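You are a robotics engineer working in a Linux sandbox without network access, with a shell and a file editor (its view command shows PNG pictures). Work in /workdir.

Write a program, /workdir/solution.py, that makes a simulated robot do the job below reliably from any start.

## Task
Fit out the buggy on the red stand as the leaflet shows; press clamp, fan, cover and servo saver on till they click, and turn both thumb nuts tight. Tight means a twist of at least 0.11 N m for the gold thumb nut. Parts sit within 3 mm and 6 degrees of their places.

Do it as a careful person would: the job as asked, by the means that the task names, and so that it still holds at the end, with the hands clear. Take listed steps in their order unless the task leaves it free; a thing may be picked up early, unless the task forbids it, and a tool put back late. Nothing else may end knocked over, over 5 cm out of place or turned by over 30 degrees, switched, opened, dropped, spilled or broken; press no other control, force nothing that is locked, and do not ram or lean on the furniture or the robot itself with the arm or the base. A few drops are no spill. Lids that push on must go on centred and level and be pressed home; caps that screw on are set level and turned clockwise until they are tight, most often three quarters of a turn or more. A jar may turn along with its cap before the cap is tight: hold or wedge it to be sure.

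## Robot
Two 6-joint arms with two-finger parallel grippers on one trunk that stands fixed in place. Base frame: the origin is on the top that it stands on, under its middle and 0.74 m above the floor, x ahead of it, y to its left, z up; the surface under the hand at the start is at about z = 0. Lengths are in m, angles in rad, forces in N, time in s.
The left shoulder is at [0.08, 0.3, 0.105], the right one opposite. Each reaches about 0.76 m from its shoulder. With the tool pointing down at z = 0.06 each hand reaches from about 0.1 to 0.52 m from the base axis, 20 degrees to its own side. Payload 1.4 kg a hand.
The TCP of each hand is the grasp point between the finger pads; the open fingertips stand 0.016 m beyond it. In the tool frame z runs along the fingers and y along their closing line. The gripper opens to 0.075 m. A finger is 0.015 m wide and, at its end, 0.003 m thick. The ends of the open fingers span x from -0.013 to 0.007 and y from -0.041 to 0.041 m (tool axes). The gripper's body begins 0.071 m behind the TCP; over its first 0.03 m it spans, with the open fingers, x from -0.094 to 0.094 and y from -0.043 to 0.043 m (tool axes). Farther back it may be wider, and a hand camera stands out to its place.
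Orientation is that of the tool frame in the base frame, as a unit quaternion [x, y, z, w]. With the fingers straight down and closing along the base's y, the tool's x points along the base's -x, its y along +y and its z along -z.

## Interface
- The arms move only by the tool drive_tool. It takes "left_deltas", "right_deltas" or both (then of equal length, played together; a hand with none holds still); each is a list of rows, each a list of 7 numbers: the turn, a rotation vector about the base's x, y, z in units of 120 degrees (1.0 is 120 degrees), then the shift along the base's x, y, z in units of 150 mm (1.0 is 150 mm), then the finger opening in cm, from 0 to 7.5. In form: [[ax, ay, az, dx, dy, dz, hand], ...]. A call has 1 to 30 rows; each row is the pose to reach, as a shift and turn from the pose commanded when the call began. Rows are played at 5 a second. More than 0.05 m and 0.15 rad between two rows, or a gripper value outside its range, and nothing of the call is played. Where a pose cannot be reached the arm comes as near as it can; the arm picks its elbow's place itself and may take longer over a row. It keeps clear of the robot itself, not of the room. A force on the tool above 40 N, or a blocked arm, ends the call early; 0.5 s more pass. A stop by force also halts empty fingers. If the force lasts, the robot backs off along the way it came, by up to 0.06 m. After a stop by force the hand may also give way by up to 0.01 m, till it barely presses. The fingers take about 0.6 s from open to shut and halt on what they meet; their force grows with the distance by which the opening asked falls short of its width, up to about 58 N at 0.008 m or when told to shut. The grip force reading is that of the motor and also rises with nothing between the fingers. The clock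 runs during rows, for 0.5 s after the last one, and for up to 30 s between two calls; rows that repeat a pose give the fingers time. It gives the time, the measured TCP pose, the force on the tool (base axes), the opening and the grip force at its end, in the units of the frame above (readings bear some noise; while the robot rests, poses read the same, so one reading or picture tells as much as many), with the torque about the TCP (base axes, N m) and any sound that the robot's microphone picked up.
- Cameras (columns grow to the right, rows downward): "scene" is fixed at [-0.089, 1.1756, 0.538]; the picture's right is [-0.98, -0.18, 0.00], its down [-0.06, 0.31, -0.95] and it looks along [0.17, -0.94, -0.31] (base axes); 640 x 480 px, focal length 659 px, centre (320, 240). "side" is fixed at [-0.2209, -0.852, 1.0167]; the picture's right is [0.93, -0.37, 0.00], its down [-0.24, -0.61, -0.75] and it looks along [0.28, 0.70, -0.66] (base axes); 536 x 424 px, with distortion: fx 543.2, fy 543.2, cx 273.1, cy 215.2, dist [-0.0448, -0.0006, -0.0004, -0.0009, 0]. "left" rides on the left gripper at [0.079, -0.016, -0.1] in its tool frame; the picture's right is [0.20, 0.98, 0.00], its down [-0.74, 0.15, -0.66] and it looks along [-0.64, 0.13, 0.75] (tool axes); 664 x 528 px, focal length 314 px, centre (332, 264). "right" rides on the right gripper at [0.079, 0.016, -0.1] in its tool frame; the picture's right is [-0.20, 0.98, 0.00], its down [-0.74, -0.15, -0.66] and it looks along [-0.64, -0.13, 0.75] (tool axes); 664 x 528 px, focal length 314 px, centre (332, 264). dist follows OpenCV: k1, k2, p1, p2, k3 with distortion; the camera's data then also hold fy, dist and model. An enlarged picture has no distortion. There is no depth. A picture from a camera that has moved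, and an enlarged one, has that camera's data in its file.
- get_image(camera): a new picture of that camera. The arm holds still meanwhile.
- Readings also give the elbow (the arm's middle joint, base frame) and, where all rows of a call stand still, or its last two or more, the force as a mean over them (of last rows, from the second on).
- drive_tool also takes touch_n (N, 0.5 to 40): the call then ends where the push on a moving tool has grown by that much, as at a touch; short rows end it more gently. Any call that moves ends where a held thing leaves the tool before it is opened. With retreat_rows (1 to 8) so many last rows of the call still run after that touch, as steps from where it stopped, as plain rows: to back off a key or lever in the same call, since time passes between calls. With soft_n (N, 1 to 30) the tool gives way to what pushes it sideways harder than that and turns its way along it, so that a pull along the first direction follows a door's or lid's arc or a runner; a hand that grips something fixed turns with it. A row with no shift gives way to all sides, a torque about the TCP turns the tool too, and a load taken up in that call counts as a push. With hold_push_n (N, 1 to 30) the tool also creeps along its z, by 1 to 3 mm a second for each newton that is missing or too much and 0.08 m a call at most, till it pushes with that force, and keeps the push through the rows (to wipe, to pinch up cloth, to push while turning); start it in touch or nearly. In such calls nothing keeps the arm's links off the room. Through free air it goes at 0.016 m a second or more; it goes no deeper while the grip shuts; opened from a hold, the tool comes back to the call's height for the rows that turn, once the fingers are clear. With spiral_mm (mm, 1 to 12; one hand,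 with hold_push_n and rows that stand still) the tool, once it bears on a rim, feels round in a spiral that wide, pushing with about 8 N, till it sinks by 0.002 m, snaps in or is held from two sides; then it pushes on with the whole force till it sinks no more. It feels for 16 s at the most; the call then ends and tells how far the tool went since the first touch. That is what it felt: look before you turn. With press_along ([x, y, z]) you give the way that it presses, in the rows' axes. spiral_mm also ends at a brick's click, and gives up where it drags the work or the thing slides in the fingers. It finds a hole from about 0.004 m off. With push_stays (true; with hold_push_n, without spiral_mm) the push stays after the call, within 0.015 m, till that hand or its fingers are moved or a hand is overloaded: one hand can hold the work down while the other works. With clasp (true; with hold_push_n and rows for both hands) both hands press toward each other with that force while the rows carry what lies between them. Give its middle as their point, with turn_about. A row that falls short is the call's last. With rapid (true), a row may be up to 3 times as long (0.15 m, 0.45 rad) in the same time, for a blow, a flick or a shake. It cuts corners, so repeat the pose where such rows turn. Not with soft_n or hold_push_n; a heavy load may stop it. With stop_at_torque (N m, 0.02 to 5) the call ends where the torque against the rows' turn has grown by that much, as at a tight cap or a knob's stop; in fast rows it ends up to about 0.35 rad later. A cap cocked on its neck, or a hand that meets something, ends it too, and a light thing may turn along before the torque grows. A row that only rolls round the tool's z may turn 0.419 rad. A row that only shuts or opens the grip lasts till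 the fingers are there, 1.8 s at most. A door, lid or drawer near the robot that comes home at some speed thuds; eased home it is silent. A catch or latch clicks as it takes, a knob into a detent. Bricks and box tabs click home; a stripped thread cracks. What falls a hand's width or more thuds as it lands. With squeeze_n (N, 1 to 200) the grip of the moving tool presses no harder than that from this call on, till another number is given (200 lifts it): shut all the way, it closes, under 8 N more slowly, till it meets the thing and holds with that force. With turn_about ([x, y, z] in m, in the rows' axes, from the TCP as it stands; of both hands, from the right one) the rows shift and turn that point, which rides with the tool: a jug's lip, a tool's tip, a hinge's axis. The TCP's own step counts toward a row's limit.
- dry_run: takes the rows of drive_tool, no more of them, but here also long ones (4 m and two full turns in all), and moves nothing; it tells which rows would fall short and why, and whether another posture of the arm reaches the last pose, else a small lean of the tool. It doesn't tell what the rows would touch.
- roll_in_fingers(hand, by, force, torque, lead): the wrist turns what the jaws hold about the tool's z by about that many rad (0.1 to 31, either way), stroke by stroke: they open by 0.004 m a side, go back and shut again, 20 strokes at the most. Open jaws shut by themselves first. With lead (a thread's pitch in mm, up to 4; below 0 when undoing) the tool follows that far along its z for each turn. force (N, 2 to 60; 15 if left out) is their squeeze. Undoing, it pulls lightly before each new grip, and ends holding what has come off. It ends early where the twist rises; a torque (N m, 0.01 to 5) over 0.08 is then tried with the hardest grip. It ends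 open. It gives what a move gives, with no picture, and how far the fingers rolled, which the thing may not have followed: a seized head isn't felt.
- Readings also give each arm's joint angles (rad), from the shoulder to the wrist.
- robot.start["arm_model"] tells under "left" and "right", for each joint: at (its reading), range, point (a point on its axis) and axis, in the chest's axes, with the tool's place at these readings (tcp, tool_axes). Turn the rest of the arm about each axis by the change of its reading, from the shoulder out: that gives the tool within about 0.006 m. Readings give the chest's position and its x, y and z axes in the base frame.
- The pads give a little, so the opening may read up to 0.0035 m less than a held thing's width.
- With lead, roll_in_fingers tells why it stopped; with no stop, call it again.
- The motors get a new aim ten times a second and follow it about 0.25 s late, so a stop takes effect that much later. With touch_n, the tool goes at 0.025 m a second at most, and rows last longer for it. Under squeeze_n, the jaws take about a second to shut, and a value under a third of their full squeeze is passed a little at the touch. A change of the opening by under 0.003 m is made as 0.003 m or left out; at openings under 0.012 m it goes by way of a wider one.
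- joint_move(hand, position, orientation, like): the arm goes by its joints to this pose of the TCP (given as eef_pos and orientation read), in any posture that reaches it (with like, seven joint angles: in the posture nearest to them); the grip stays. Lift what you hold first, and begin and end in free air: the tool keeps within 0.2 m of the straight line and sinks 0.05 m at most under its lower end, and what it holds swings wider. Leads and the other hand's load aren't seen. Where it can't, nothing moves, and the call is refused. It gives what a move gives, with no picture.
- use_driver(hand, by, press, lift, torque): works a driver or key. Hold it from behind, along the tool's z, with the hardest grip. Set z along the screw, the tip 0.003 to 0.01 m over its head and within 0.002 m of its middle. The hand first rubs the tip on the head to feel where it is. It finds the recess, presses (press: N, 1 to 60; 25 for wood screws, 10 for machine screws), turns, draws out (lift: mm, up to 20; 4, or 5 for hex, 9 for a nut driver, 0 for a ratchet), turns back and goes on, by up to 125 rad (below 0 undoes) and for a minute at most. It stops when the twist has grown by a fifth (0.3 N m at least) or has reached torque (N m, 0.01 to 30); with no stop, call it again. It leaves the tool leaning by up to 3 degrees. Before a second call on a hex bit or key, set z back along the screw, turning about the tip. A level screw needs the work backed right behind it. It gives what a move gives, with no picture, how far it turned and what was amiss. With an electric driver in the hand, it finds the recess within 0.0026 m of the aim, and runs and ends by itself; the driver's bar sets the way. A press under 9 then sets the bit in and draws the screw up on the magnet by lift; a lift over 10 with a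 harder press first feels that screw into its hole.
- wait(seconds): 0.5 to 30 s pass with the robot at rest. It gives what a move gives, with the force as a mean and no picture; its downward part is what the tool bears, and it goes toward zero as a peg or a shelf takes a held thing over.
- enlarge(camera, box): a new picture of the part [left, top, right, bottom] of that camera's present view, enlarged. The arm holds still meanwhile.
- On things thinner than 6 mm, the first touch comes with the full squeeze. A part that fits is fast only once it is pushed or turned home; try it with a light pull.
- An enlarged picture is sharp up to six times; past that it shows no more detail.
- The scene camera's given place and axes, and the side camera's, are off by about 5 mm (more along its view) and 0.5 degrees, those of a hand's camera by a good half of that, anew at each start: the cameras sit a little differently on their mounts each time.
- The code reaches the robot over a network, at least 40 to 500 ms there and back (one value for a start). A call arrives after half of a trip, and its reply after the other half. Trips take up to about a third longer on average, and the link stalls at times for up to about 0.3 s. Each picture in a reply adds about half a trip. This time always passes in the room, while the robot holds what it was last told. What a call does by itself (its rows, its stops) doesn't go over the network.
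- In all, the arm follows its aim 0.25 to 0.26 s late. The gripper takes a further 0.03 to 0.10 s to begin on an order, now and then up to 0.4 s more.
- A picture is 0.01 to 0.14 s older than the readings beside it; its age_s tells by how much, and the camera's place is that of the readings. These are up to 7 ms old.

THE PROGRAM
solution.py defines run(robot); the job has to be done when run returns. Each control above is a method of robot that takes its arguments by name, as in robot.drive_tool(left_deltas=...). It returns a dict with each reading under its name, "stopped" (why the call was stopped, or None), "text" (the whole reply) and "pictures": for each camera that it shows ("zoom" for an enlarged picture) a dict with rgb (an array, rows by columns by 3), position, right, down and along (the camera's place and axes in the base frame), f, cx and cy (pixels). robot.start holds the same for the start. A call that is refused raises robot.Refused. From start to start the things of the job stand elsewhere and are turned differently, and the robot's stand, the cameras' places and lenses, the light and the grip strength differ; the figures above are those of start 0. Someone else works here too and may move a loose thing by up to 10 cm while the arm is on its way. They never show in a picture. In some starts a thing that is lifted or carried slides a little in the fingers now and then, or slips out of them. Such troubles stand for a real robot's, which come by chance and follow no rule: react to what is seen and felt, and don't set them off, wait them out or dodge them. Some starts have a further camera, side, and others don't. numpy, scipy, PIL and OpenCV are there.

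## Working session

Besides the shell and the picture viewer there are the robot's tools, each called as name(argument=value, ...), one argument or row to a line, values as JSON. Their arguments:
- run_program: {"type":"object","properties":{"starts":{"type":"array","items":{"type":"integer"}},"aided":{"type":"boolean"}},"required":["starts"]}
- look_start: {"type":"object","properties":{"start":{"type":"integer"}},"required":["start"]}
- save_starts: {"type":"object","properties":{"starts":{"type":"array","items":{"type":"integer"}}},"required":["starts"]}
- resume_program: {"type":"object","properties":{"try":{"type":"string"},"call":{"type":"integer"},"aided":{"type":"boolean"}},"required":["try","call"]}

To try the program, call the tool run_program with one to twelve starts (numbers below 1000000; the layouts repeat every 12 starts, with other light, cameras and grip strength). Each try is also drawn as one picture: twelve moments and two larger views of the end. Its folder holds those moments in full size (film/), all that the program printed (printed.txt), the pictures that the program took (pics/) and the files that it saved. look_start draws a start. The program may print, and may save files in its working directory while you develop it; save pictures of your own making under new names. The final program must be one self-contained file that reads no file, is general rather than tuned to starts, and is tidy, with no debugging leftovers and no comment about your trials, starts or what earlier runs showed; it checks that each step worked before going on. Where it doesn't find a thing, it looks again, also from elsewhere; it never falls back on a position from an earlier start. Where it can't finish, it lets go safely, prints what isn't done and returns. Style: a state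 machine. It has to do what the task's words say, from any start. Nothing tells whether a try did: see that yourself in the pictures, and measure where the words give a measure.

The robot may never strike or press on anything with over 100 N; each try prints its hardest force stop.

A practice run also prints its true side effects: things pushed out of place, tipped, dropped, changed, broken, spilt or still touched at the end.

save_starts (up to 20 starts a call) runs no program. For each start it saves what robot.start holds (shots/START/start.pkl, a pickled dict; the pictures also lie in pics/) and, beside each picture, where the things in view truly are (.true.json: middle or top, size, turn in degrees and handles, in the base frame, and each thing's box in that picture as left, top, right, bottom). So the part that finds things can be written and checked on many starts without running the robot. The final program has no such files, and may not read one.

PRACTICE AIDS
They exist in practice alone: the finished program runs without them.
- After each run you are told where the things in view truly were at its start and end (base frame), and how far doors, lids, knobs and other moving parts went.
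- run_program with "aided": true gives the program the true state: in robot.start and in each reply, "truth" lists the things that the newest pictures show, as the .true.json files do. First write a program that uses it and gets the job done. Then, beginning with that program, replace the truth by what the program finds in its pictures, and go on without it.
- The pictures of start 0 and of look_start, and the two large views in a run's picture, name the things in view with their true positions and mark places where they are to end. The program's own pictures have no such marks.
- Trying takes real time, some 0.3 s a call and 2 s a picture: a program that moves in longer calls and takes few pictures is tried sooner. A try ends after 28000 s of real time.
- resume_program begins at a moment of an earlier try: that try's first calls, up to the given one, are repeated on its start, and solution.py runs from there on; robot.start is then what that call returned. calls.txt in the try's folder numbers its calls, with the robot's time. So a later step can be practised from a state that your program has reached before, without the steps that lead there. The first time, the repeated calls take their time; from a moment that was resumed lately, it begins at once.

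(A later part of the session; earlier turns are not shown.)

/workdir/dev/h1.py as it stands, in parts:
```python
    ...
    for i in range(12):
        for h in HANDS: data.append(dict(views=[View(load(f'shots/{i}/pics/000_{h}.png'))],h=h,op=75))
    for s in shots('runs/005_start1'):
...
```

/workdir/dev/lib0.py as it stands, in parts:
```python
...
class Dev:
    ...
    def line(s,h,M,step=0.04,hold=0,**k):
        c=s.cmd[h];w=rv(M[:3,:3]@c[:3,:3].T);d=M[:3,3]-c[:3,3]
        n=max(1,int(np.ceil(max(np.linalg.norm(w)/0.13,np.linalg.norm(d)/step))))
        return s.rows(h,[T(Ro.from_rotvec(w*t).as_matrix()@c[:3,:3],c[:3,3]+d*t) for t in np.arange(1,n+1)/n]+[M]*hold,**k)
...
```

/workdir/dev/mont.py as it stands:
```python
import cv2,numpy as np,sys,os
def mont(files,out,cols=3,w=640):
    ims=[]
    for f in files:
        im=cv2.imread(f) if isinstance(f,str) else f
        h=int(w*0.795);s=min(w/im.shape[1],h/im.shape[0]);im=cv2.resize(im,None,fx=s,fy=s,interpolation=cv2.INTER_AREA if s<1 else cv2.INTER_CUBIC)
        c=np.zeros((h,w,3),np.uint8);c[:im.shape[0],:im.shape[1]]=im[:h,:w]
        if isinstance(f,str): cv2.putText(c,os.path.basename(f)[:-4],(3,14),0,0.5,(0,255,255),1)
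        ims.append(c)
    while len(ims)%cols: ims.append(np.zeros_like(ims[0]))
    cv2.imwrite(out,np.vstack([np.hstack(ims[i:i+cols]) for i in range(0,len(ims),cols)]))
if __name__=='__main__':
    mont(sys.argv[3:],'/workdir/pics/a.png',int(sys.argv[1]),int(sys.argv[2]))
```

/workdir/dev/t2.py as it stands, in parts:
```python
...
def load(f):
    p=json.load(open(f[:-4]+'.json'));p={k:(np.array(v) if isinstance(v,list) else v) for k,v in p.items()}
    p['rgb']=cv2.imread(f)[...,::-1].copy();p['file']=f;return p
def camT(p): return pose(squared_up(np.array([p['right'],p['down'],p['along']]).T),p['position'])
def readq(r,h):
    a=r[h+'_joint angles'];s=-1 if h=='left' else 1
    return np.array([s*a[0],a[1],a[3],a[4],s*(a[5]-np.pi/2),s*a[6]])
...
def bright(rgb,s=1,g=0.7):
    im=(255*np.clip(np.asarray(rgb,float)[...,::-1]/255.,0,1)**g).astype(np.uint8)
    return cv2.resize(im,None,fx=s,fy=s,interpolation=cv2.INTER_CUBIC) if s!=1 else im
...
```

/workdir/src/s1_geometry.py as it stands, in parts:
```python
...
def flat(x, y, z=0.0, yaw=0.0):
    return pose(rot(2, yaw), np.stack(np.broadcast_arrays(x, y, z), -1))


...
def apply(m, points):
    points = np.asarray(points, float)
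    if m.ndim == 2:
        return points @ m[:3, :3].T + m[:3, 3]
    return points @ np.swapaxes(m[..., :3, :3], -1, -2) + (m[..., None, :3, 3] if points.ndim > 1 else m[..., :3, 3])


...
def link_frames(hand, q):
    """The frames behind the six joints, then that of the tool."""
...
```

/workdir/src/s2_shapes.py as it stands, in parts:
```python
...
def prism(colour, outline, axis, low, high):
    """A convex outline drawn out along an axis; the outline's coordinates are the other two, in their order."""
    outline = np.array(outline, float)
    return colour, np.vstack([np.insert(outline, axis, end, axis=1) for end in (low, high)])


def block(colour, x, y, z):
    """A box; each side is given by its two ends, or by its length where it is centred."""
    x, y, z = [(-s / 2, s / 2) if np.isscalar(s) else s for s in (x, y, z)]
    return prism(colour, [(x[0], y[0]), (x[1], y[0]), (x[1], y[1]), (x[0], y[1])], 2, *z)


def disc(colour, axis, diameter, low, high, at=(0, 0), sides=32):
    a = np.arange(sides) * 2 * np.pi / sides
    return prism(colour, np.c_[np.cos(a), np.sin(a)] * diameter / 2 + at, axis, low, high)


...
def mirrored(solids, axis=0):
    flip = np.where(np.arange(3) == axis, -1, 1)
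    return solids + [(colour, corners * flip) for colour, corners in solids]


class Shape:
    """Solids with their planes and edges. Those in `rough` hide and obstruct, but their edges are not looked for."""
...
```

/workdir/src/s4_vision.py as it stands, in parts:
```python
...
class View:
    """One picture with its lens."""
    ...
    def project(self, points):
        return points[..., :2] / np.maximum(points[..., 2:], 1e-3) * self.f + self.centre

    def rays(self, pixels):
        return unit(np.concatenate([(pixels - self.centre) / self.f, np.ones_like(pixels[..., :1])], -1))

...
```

run_program(
  starts=[3],
)

```text
start 3: the program crashed; ended at 27 s after 17 calls; force stops 0; side effects: none; picture: runs/007_start3/film.png
truly, at the start (base frame, m): silver buggy motor middle [0.49, 0.076, 0.018], turned -179.0 degrees; orange speed controller middle [0.362, 0.163, 0.012], turned -133.0 degrees; purple receiver middle [0.412, 0.23, 0.008], turned -97.0 degrees; red banded servo middle [0.209, 0.221, 0.021], turned -179.0 degrees; long stick pack middle [0.348, -0.134, 0.012], turned 48.0 degrees; blue battery strap middle [0.199, -0.113, 0.007], turned 98.0 degrees; red finned motor clamp middle [0.606, -0.146, 0.013], turned 64.0 degrees; black cooling fan middle [0.482, 0.179, 0.006], turned -144.0 degrees; clear receiver cover middle [0.111, 0.157, 0.01], turned 55.0 degrees; white servo saver middle [0.146, 0.067, 0.006], turned 165.0 degrees; gold thumb nut middle [0.423, 0.015, 0.006], turned 0.0 degrees; gold thumb nut middle [0.463, -0.11, 0.006], turned -52.0 degrees; boxed shocks middle [0.342, -0.32, 0.011], turned -90.0 degrees; club address label middle [0.5, -0.358, 0.075], turned -90.0 degrees; front right buggy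 wheel middle [0.407, 0.175, 0.062], turned to -0.0 degrees (shut 0.0, open 360.0); boxed bearings middle [0.392, -0.398, 0.012], turned -90.0 degrees
truly, at the end (base frame, m): silver buggy motor middle [0.49, 0.076, 0.018], turned -179.0 degrees; orange speed controller middle [0.362, 0.163, 0.012], turned -133.0 degrees; purple receiver middle [0.412, 0.23, 0.008], turned -97.0 degrees; red banded servo middle [0.209, 0.221, 0.021], turned -179.0 degrees; long stick pack middle [0.348, -0.134, 0.012], turned 48.0 degrees; blue battery strap middle [0.199, -0.113, 0.007], turned 98.0 degrees; red finned motor clamp middle [0.606, -0.146, 0.013], turned 64.0 degrees; black cooling fan middle [0.482, 0.179, 0.006], turned -144.0 degrees; clear receiver cover middle [0.111, 0.157, 0.01], turned 55.0 degrees; white servo saver middle [0.146, 0.067, 0.006], turned 165.0 degrees; gold thumb nut middle [0.423, 0.015, 0.006], turned 0.0 degrees; gold thumb nut middle [0.463, -0.11, 0.006], turned -52.0 degrees; buggy chassis middle [0.32, 0.054, 0.076], turned -90.0 degrees; front right buggy wheel middle [0.407, 0.175, 0.062], turned to -0.0 degrees (shut 0.0, open 360.0); boxed shocks middle [0.342, -0.32, 0.011], turned -90.0 degrees; club address label middle [0.5, -0.358, 0.075], turned -90.0 degrees
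truly, parts that move: front right buggy wheel turns from 0 (shut) to 360 (open) degrees: -0 at the start, -0 to -0 on the way, -0 at the end; rear right buggy wheel turns from 0 (shut) to 360 (open) degrees: -0 at the start, -0 to -0 on the way, -0 at the end
Traceback (most recent call last):
  File "solution.py", line 19, in run
    d.rows(h,[fk(h,q0+1.5*A*a*(-1)**k) for k,a in enumerate(np.linspace(1,0,20))]);rec('dither1',q0)
    ~~~~~~^^^^^^^^^^^^^^^^^^^^^^^^^^^^^^^^^^^^^^^^^^^^^^^^^^^^^^^^^^^^^^^^^^^^^^^^
  File "/workdir/dev/lib0.py", line 63, in rows
    r=s.call('drive_tool',**{h+'_deltas':[[float(x) for x in w] for w in rows]},**k)
  File "/workdir/dev/lib0.py", line 51, in call
    t=time.time();r=getattr(s.robot,name)(**k);s.n+=1
                    ~~~~~~~~~~~~~~~~~~~~~^^^^^
Refused: row 1 steps farther than a row can; nothing moved
```

```bash
cd /workdir; cat runs/007_start3/out.txt;  python dev/mont.py 3 640 runs/007_start3/pics/00[1-6]_zoom.png
```

```text
far dq [ -4. -10.  -3.  -2.   9.  -6.] dp [-1.1 -3.6  4.2] F [-1.2, 0.5, -0.3] 3.5
dither2 dq [ 1.  2. -3.  4.  1.  2.] dp [-0.2  0.3  0.4] F [-0.4, 0.7, -0.2] 8.2
far dq [ -6. -12.   9.  13.   4.  -1.] dp [-6.2 -0.1  2.2] F [-1.6, -0.5, 0.2] 9.4
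dither2 dq [ 1.  6. -1.  1. -0.  0.] dp [ 0.6  0.  -1.4] F [-0.6, 0.6, -1.1] 14.0
far dq [ 5.  7. 11. 11. 14.  9.] dp [-3.5  2.8 -5.9] F [0.1, 0.1, 0.5] 15.3
dither2 dq [ 0.  4.  7.  1. -2.  0.] dp [-1.6  1.4 -3.7] F [0.0, -0.1, 0.2] 19.9
far dq [ -4. -15.   6.  -7.   7.  -4.] dp [-1.3 -2.4  4.2] F [-0.4, 0.7, -1.0] 21.1
dither2 dq [ 1.  0. -1.  4. -0.  2.] dp [-0.2  0.7  0.3] F [0.1, -0.1, 0.6] 25.8
```

View /workdir/pics/a.png

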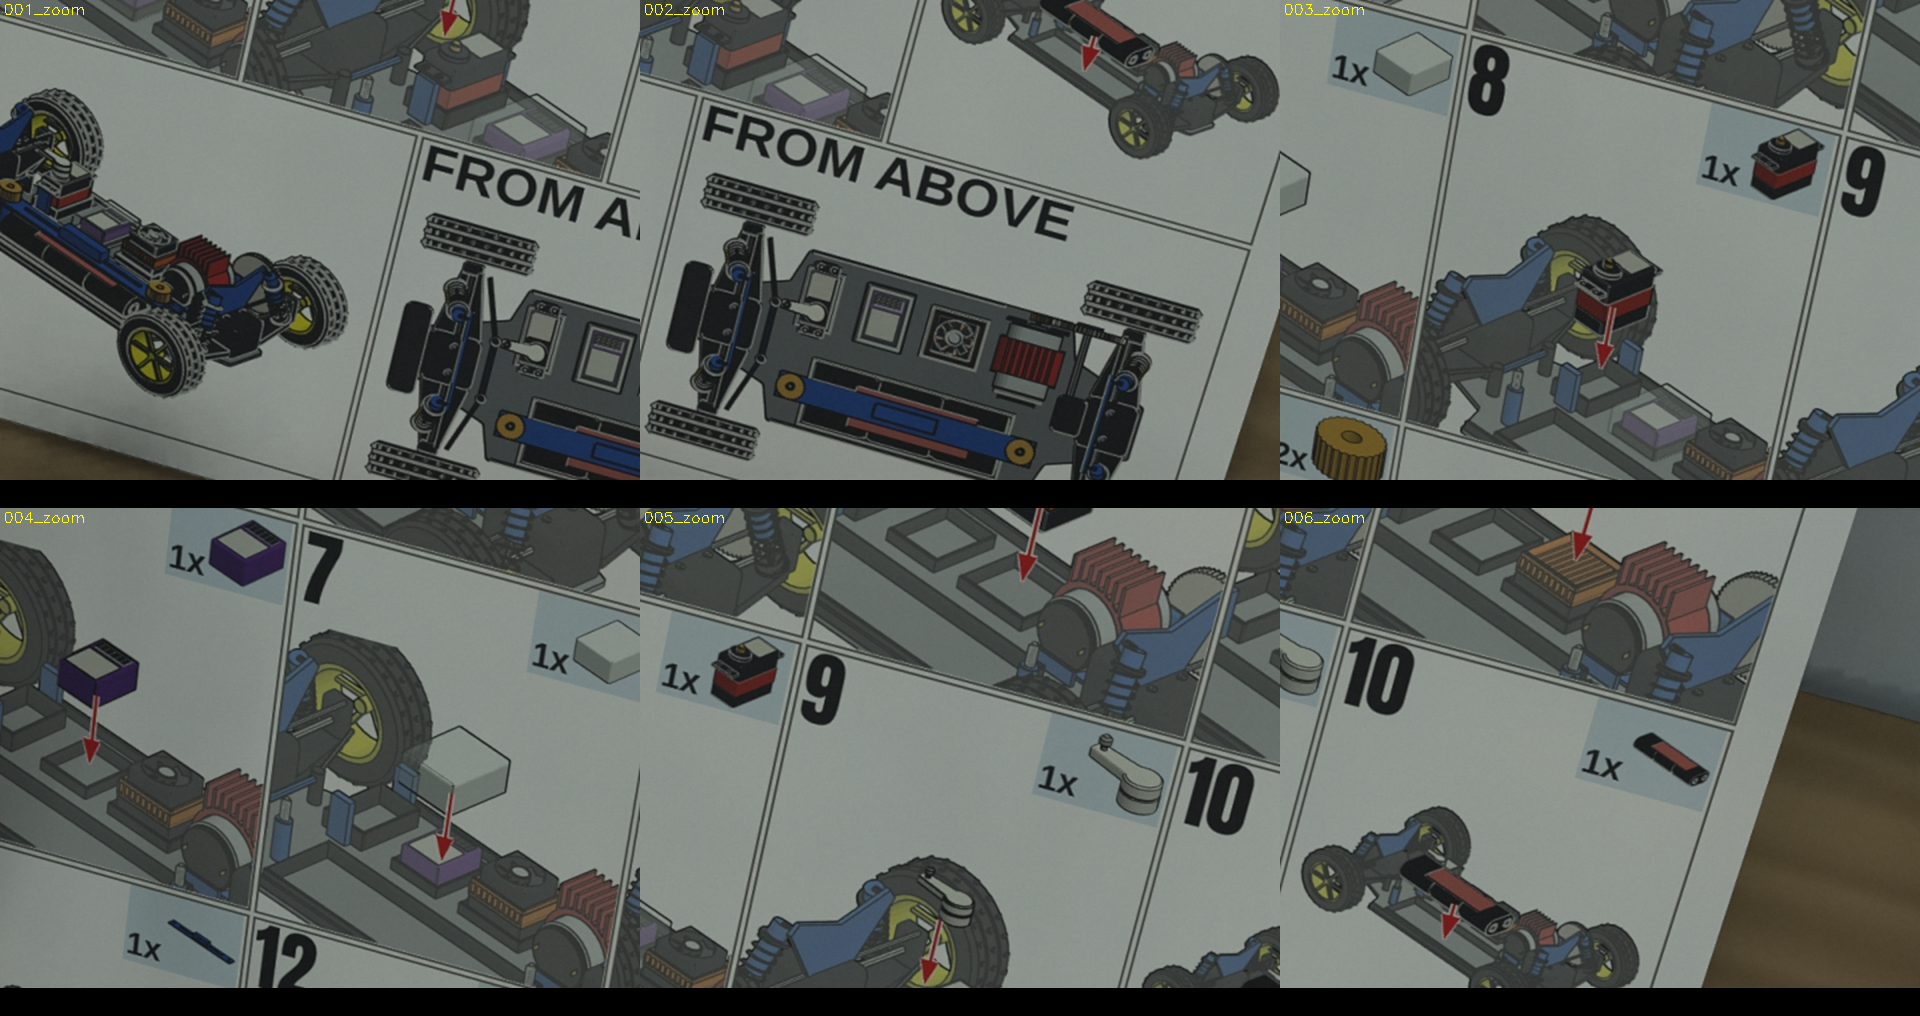

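```bash
cd /workdir
python - <<'EOF'
import sys;sys.path.insert(0,'dev')
from t2 import *
fs=[f for i in range(12) for f in (f'shots/{i}/pics/000_scene.png',f'shots/{i}/pics/000_side.png') if os.path.exists(f)]
ims=[]
for f in fs:
    im=cv2.imread(f);cv2.putText(im,f[6:].replace('/pics/000',''),(5,25),0,.8,(0,255,255),2);ims.append(im)
print(len(ims));mont(ims,'pics/a.png',5,400)
for f in fs: p=load(f);print(f,p['position'],round(p['f']),p.get('dist'))
EOF
```

```text
24
shots/0/pics/000_scene.png [-0.089   1.1756  0.538 ] 659 None
shots/0/pics/000_side.png [-0.2209 -0.852   1.0167] 543 [-0.0448 -0.0006 -0.0004 -0.0009  0.    ]
shots/1/pics/000_scene.png [0.11   1.1087 0.3565] 507 None
shots/1/pics/000_side.png [ 0.0921 -0.3776  0.982 ] 543 [-0.0448 -0.0006 -0.0004 -0.0009  0.    ]
shots/2/pics/000_scene.png [-0.1249  1.1077  0.6465] 659 None
shots/2/pics/000_side.png [-0.7134 -1.0251  1.0819] 543 [-0.0448 -0.0006 -0.0004 -0.0009  0.    ]
shots/3/pics/000_scene.png [-0.0537 -0.0733  1.0354] 659 None
shots/3/pics/000_side.png [-0.2689 -1.0327  1.3655] 543 [-0.0448 -0.0006 -0.0004 -0.0009  0.    ]
shots/4/pics/000_scene.png [0.2361 0.8308 0.4508] 629 None
shots/4/pics/000_side.png [-0.2434  0.6514  1.1354] 543 [-0.0448 -0.0006 -0.0004 -0.0009  0.    ]
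shots/5/pics/000_scene.png [0.4748 1.3049 0.3883] 659 None
shots/5/pics/000_side.png [0.0965 0.3731 1.0543] 423 [-0.0448 -0.0006 -0.0004 -0.0009  0.    ]
shots/6/pics/000_scene.png [0.1547 0.8401 0.5465] 573 None
shots/6/pics/000_side.png [ 0.0658 -0.4554  0.8996] 458 [-0.0448 -0.0006 -0.0004 -0.0009  0.    ]
shots/7/pics/000_scene.png [0.1295 1.0503 0.5053] 547 None
shots/7/pics/000_side.png [ 0.6668 -0.57    0.6966] 543 [-0.0448 -0.0006 -0.0004 -0.0009  0.    ]
shots/8/pics/000_scene.png [ 0.1443 -0.1927  0.999 ] 560 None
shots/8/pics/000_side.png [ 0.4521 -0.8317  1.007 ] 543 [-0.0448 -0.0006 -0.0004 -0.0009  0.    ]
shots/9/pics/000_scene.png [0.3474 0.8239 0.5244] 558 None
shots/9/pics/000_side.png [-0.2443  0.7058  1.1377] 543 [-0.0448 -0.0006 -0.0004 -0.0009  0.    ]
shots/10/pics/000_scene.png [0.1574 0.8362 0.3448] 581 None
shots/10/pics/000_side.png [-0.1137  0.1009  0.9937] 429 [-0.0448 -0.0006 -0.0004 -0.0009  0.    ]
shots/11/pics/000_scene.png [0.0369 1.1327 0.6422] 659 None
shots/11/pics/000_side.png [-0.0533 -0.0494  1.0415] 520 [-0.0448 -0.0006 -0.0004 -0.0009  0.    ]
```

View /workdir/pics/a.png

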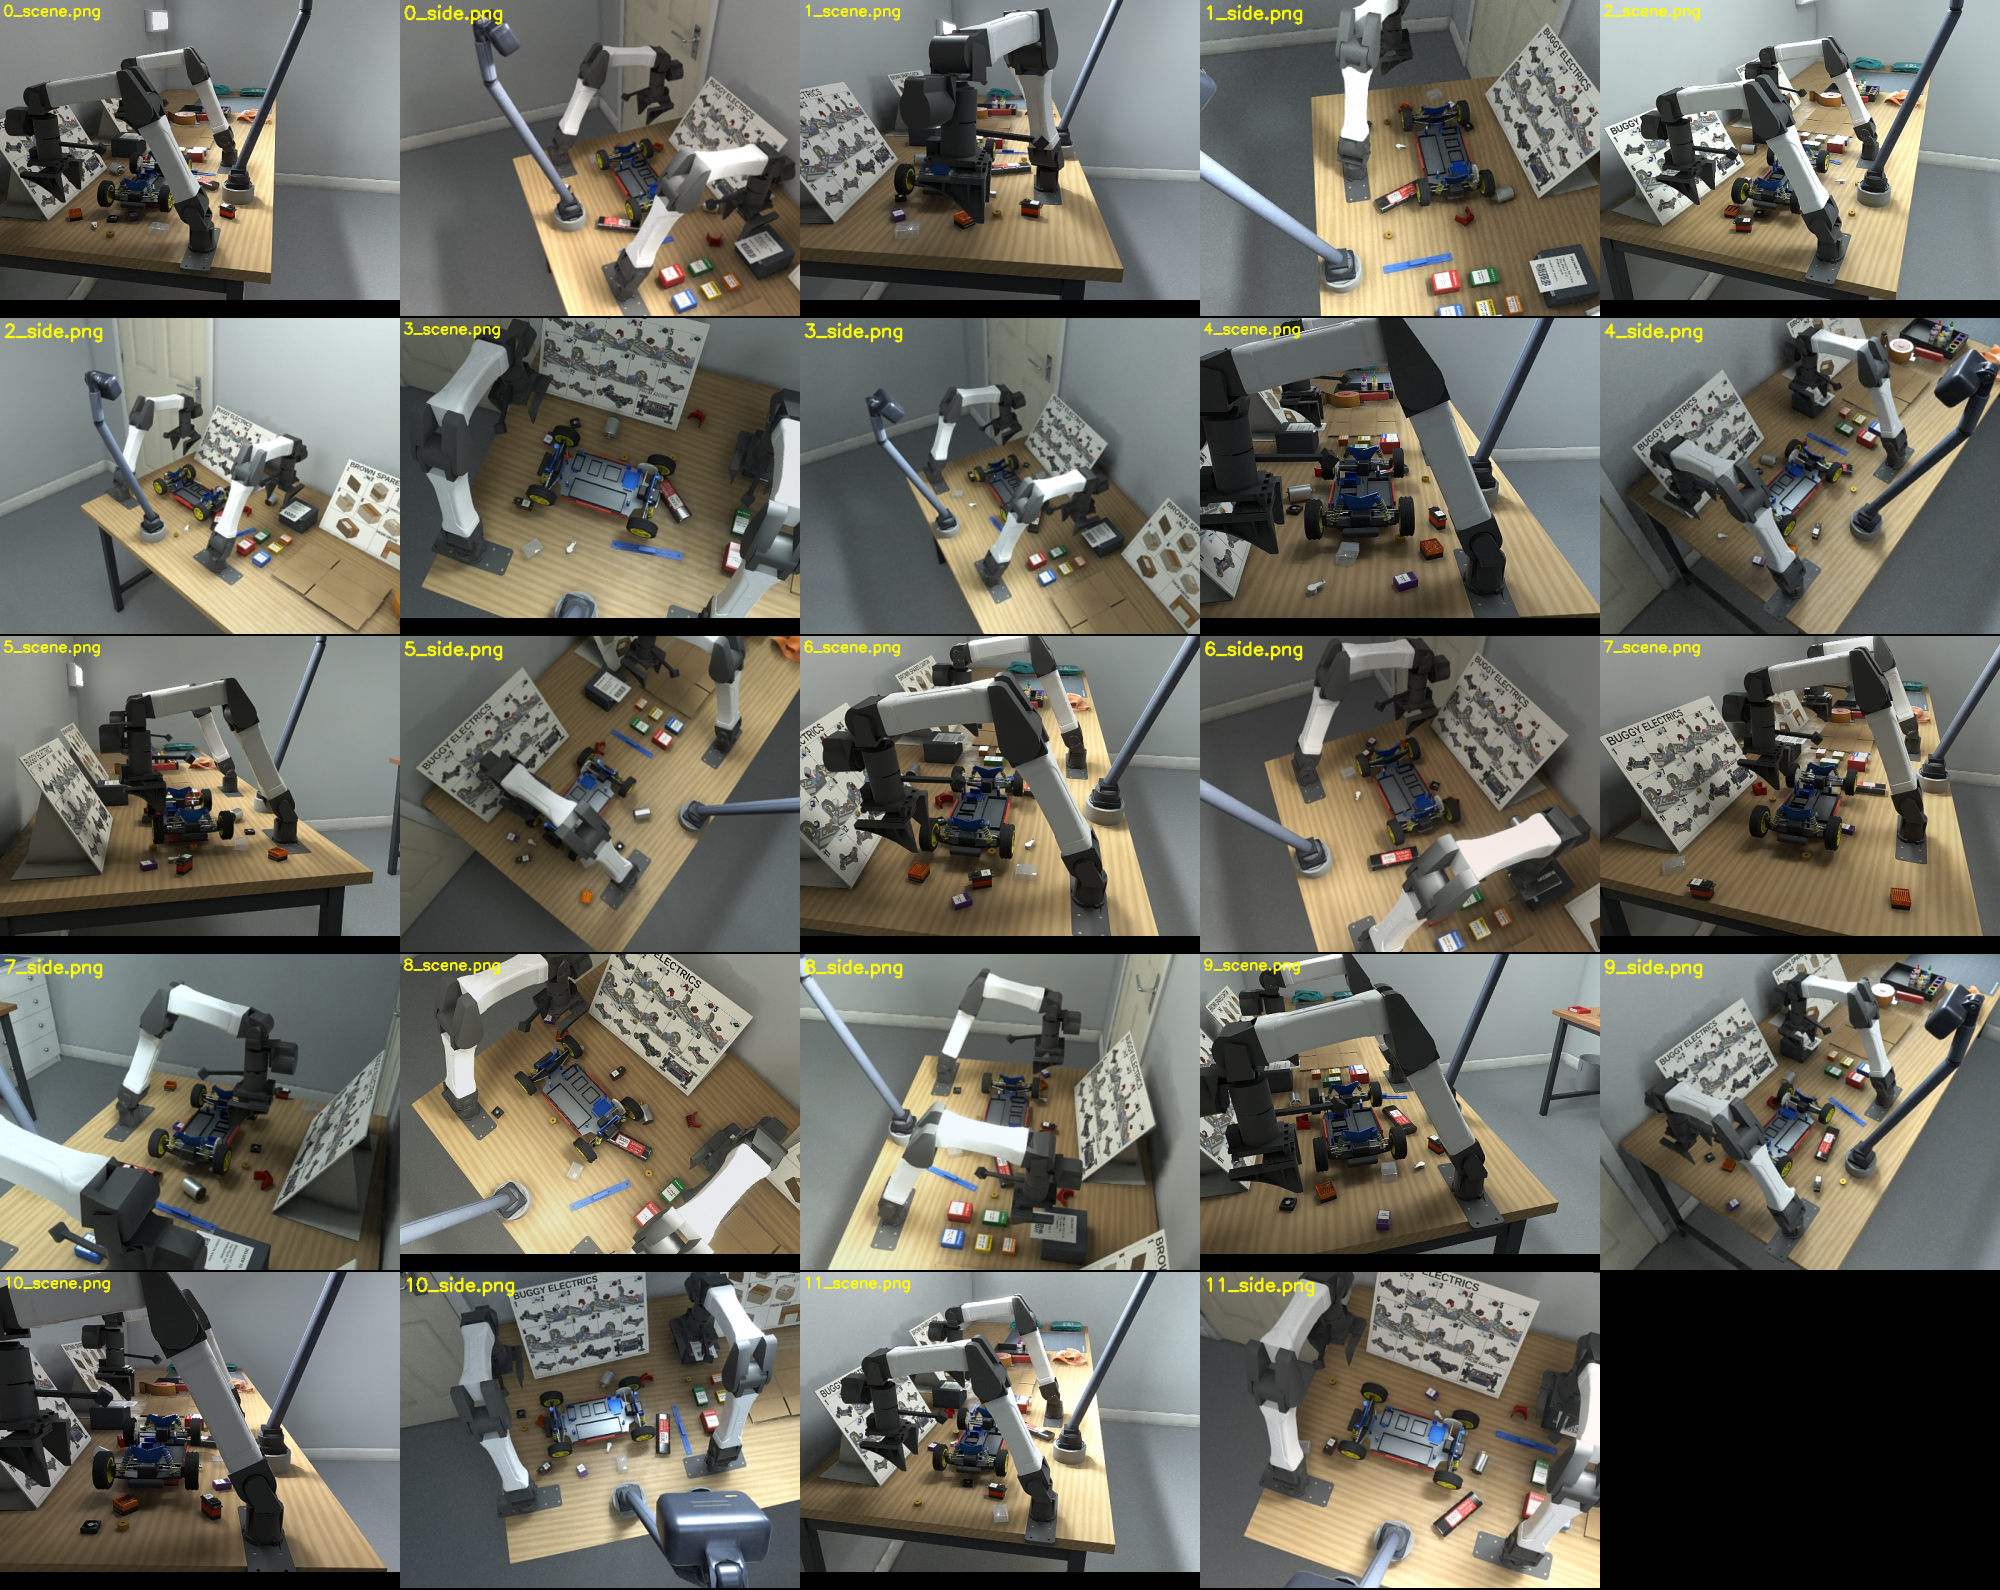

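```bash
cd /workdir; cat > dev/f1.py <<'EOF'
from t2 import *
BC={0:(.27,.054),1:(.32,.304),2:(.27,.054),3:(.32,.054),4:(.27,.054),5:(.32,.204),6:(.32,.104),7:(.32,.304),8:(.32,.104),9:(.27,.054),10:(.27,.054),11:(.27,.054)}
def BB(i): return flat(BC[i%12][0],BC[i%12][1]-.009)
def undist(p):
    if p.get('dist') is None: return p
    K=np.array([[p['f'],0,p['cx']-.5],[0,p['fy'],p['cy']-.5],[0,0,1]]);q=dict(p);q['rgb']=cv2.undistort(p['rgb'],K,p['dist']);return q
def wire(im,p,solids,M,s,col=(0,255,0)):
    sh=Shape(solids);v=View(p);W=inv(camT(p))@M
    for (a,b),sharp,n in zip(sh.edges,sh.sharp,sh.normals):
        f=n@(inv(W)[:3,3]-sh.corners[a])>0
        if not sharp and f[0]==f[1]: continue
        P=apply(W,sh.corners[[a,b]])
        if P[:,2].min()<.05: continue
        u=((v.project(P)+.5)*s).astype(int);cv2.line(im,tuple(map(int,u[0])),tuple(map(int,u[1])),col,1)
FURN=[prism('any',[(220,0),(345,265),(420,0)],1,-190,210),block('any',(146,266),(-463,-343),(0,76)),block('any',(-110,100),(-480,-335),(0,30)),block('any',(-400,420),(-900,350),(-1,0))]
ROB=[disc('any',2,95,0,35,(-10,0)),rod('any',(-10,0,50),(-200,0,550),36)]+mirrored([block('any',(24,96),(200,400),(0,4)),disc('any',2,76,0,140,(60,300))],1)
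if __name__=='__main__':
    exec(sys.argv[1]);ims=[]
    for i,c in L:
        p=undist(load(f'shots/{i}/pics/000_{c}.png'));s=960/p['rgb'].shape[1];im=bright(p['rgb'],s)
        wire(im,p,FURN,BB(i),s);wire(im,p,ROB,np.eye(4),s,(0,0,255))
        st=pickle.load(open(f'shots/{i}/start.pkl','rb'))
        for h in HANDS:
            F=link_frames(h,readq(st,h));u=(View(p).project(apply(inv(camT(p)),np.array([f[:3,3] for f in F])))*s).astype(np.int32);cv2.polylines(im,[u],False,(255,0,255),1)
        ims.append(im)
    mont(ims,'pics/a.png',2,960)
EOF
python - <<'EOF'
import sys;sys.path.insert(0,'/workdir/dev')
import os;os.chdir('/workdir')
from f1 import *
# triangulate hand-picked pixels (montage coordinates -> picture)
def ray(i,c,x,y):
    p=load(f'shots/{i}/pics/000_{c}.png');k=[f'{a}_{b}' for a in range(12) for b in('scene','side')].index(f'{i}_{c}')
    s=400/p['rgb'].shape[1];u=np.array([x-400*(k%5),y-318*(k//5)])/s
    C=camT(p);return C[:3,3],C[:3,:3]@View(p).rays(u)
def tri(obs,B=True):
    A=np.zeros((3,3));b=np.zeros(3)
    for o in obs:
        c,d=ray(*o);c=c-(BB(o[0])[:3,3] if B else 0);P=np.eye(3)-np.outer(d,d);A+=P;b+=P@c
    return (np.linalg.solve(A,b)*1000).round()
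print('top left',tri([(0,'side',715,78),(1,'side',1543,26),(7,'scene',1600,728),(5,'scene',15,757),(8,'scene',637,953),(6,'side',1491,652)]))
print('bottom left',tri([(0,'side',668,143),(1,'side',1485,93),(7,'scene',1660,846),(5,'scene',91,879),(8,'scene',587,1014),(6,'side',1433,731)]))
print('bottom right',tri([(3,'scene',701,429),(6,'side',1535,809),(8,'scene',718,1096),(10,'side',632,1372),(11,'side',1505,1398)]))
print('top right',tri([(8,'scene',790,1023),(11,'side',1540,1301),(6,'side',1599,731),(10,'side',648,1281)]))
print('pole foot',tri([(0,'side',570,217),(1,'side',1340,272),(8,'scene',508,1201),(6,'side',1310,857),(2,'scene',1873,192)],False))
print('pole knee',tri([(0,'side',489,86),(2,'side',95,423),(3,'side',883,441),(9,'side',1967,1058)],False))
EOF
python dev/f1.py "L=[(0,'side'),(5,'scene'),(8,'scene'),(1,'side')]"
```

```text
top left [367. 195. 270.]
bottom left [235. 234.  -1.]
bottom right [ 267. -218.   -5.]
top right [ 348. -228.  315.]
pole foot [-1. -1. 32.]
pole knee [-171.  -14.  552.]
```

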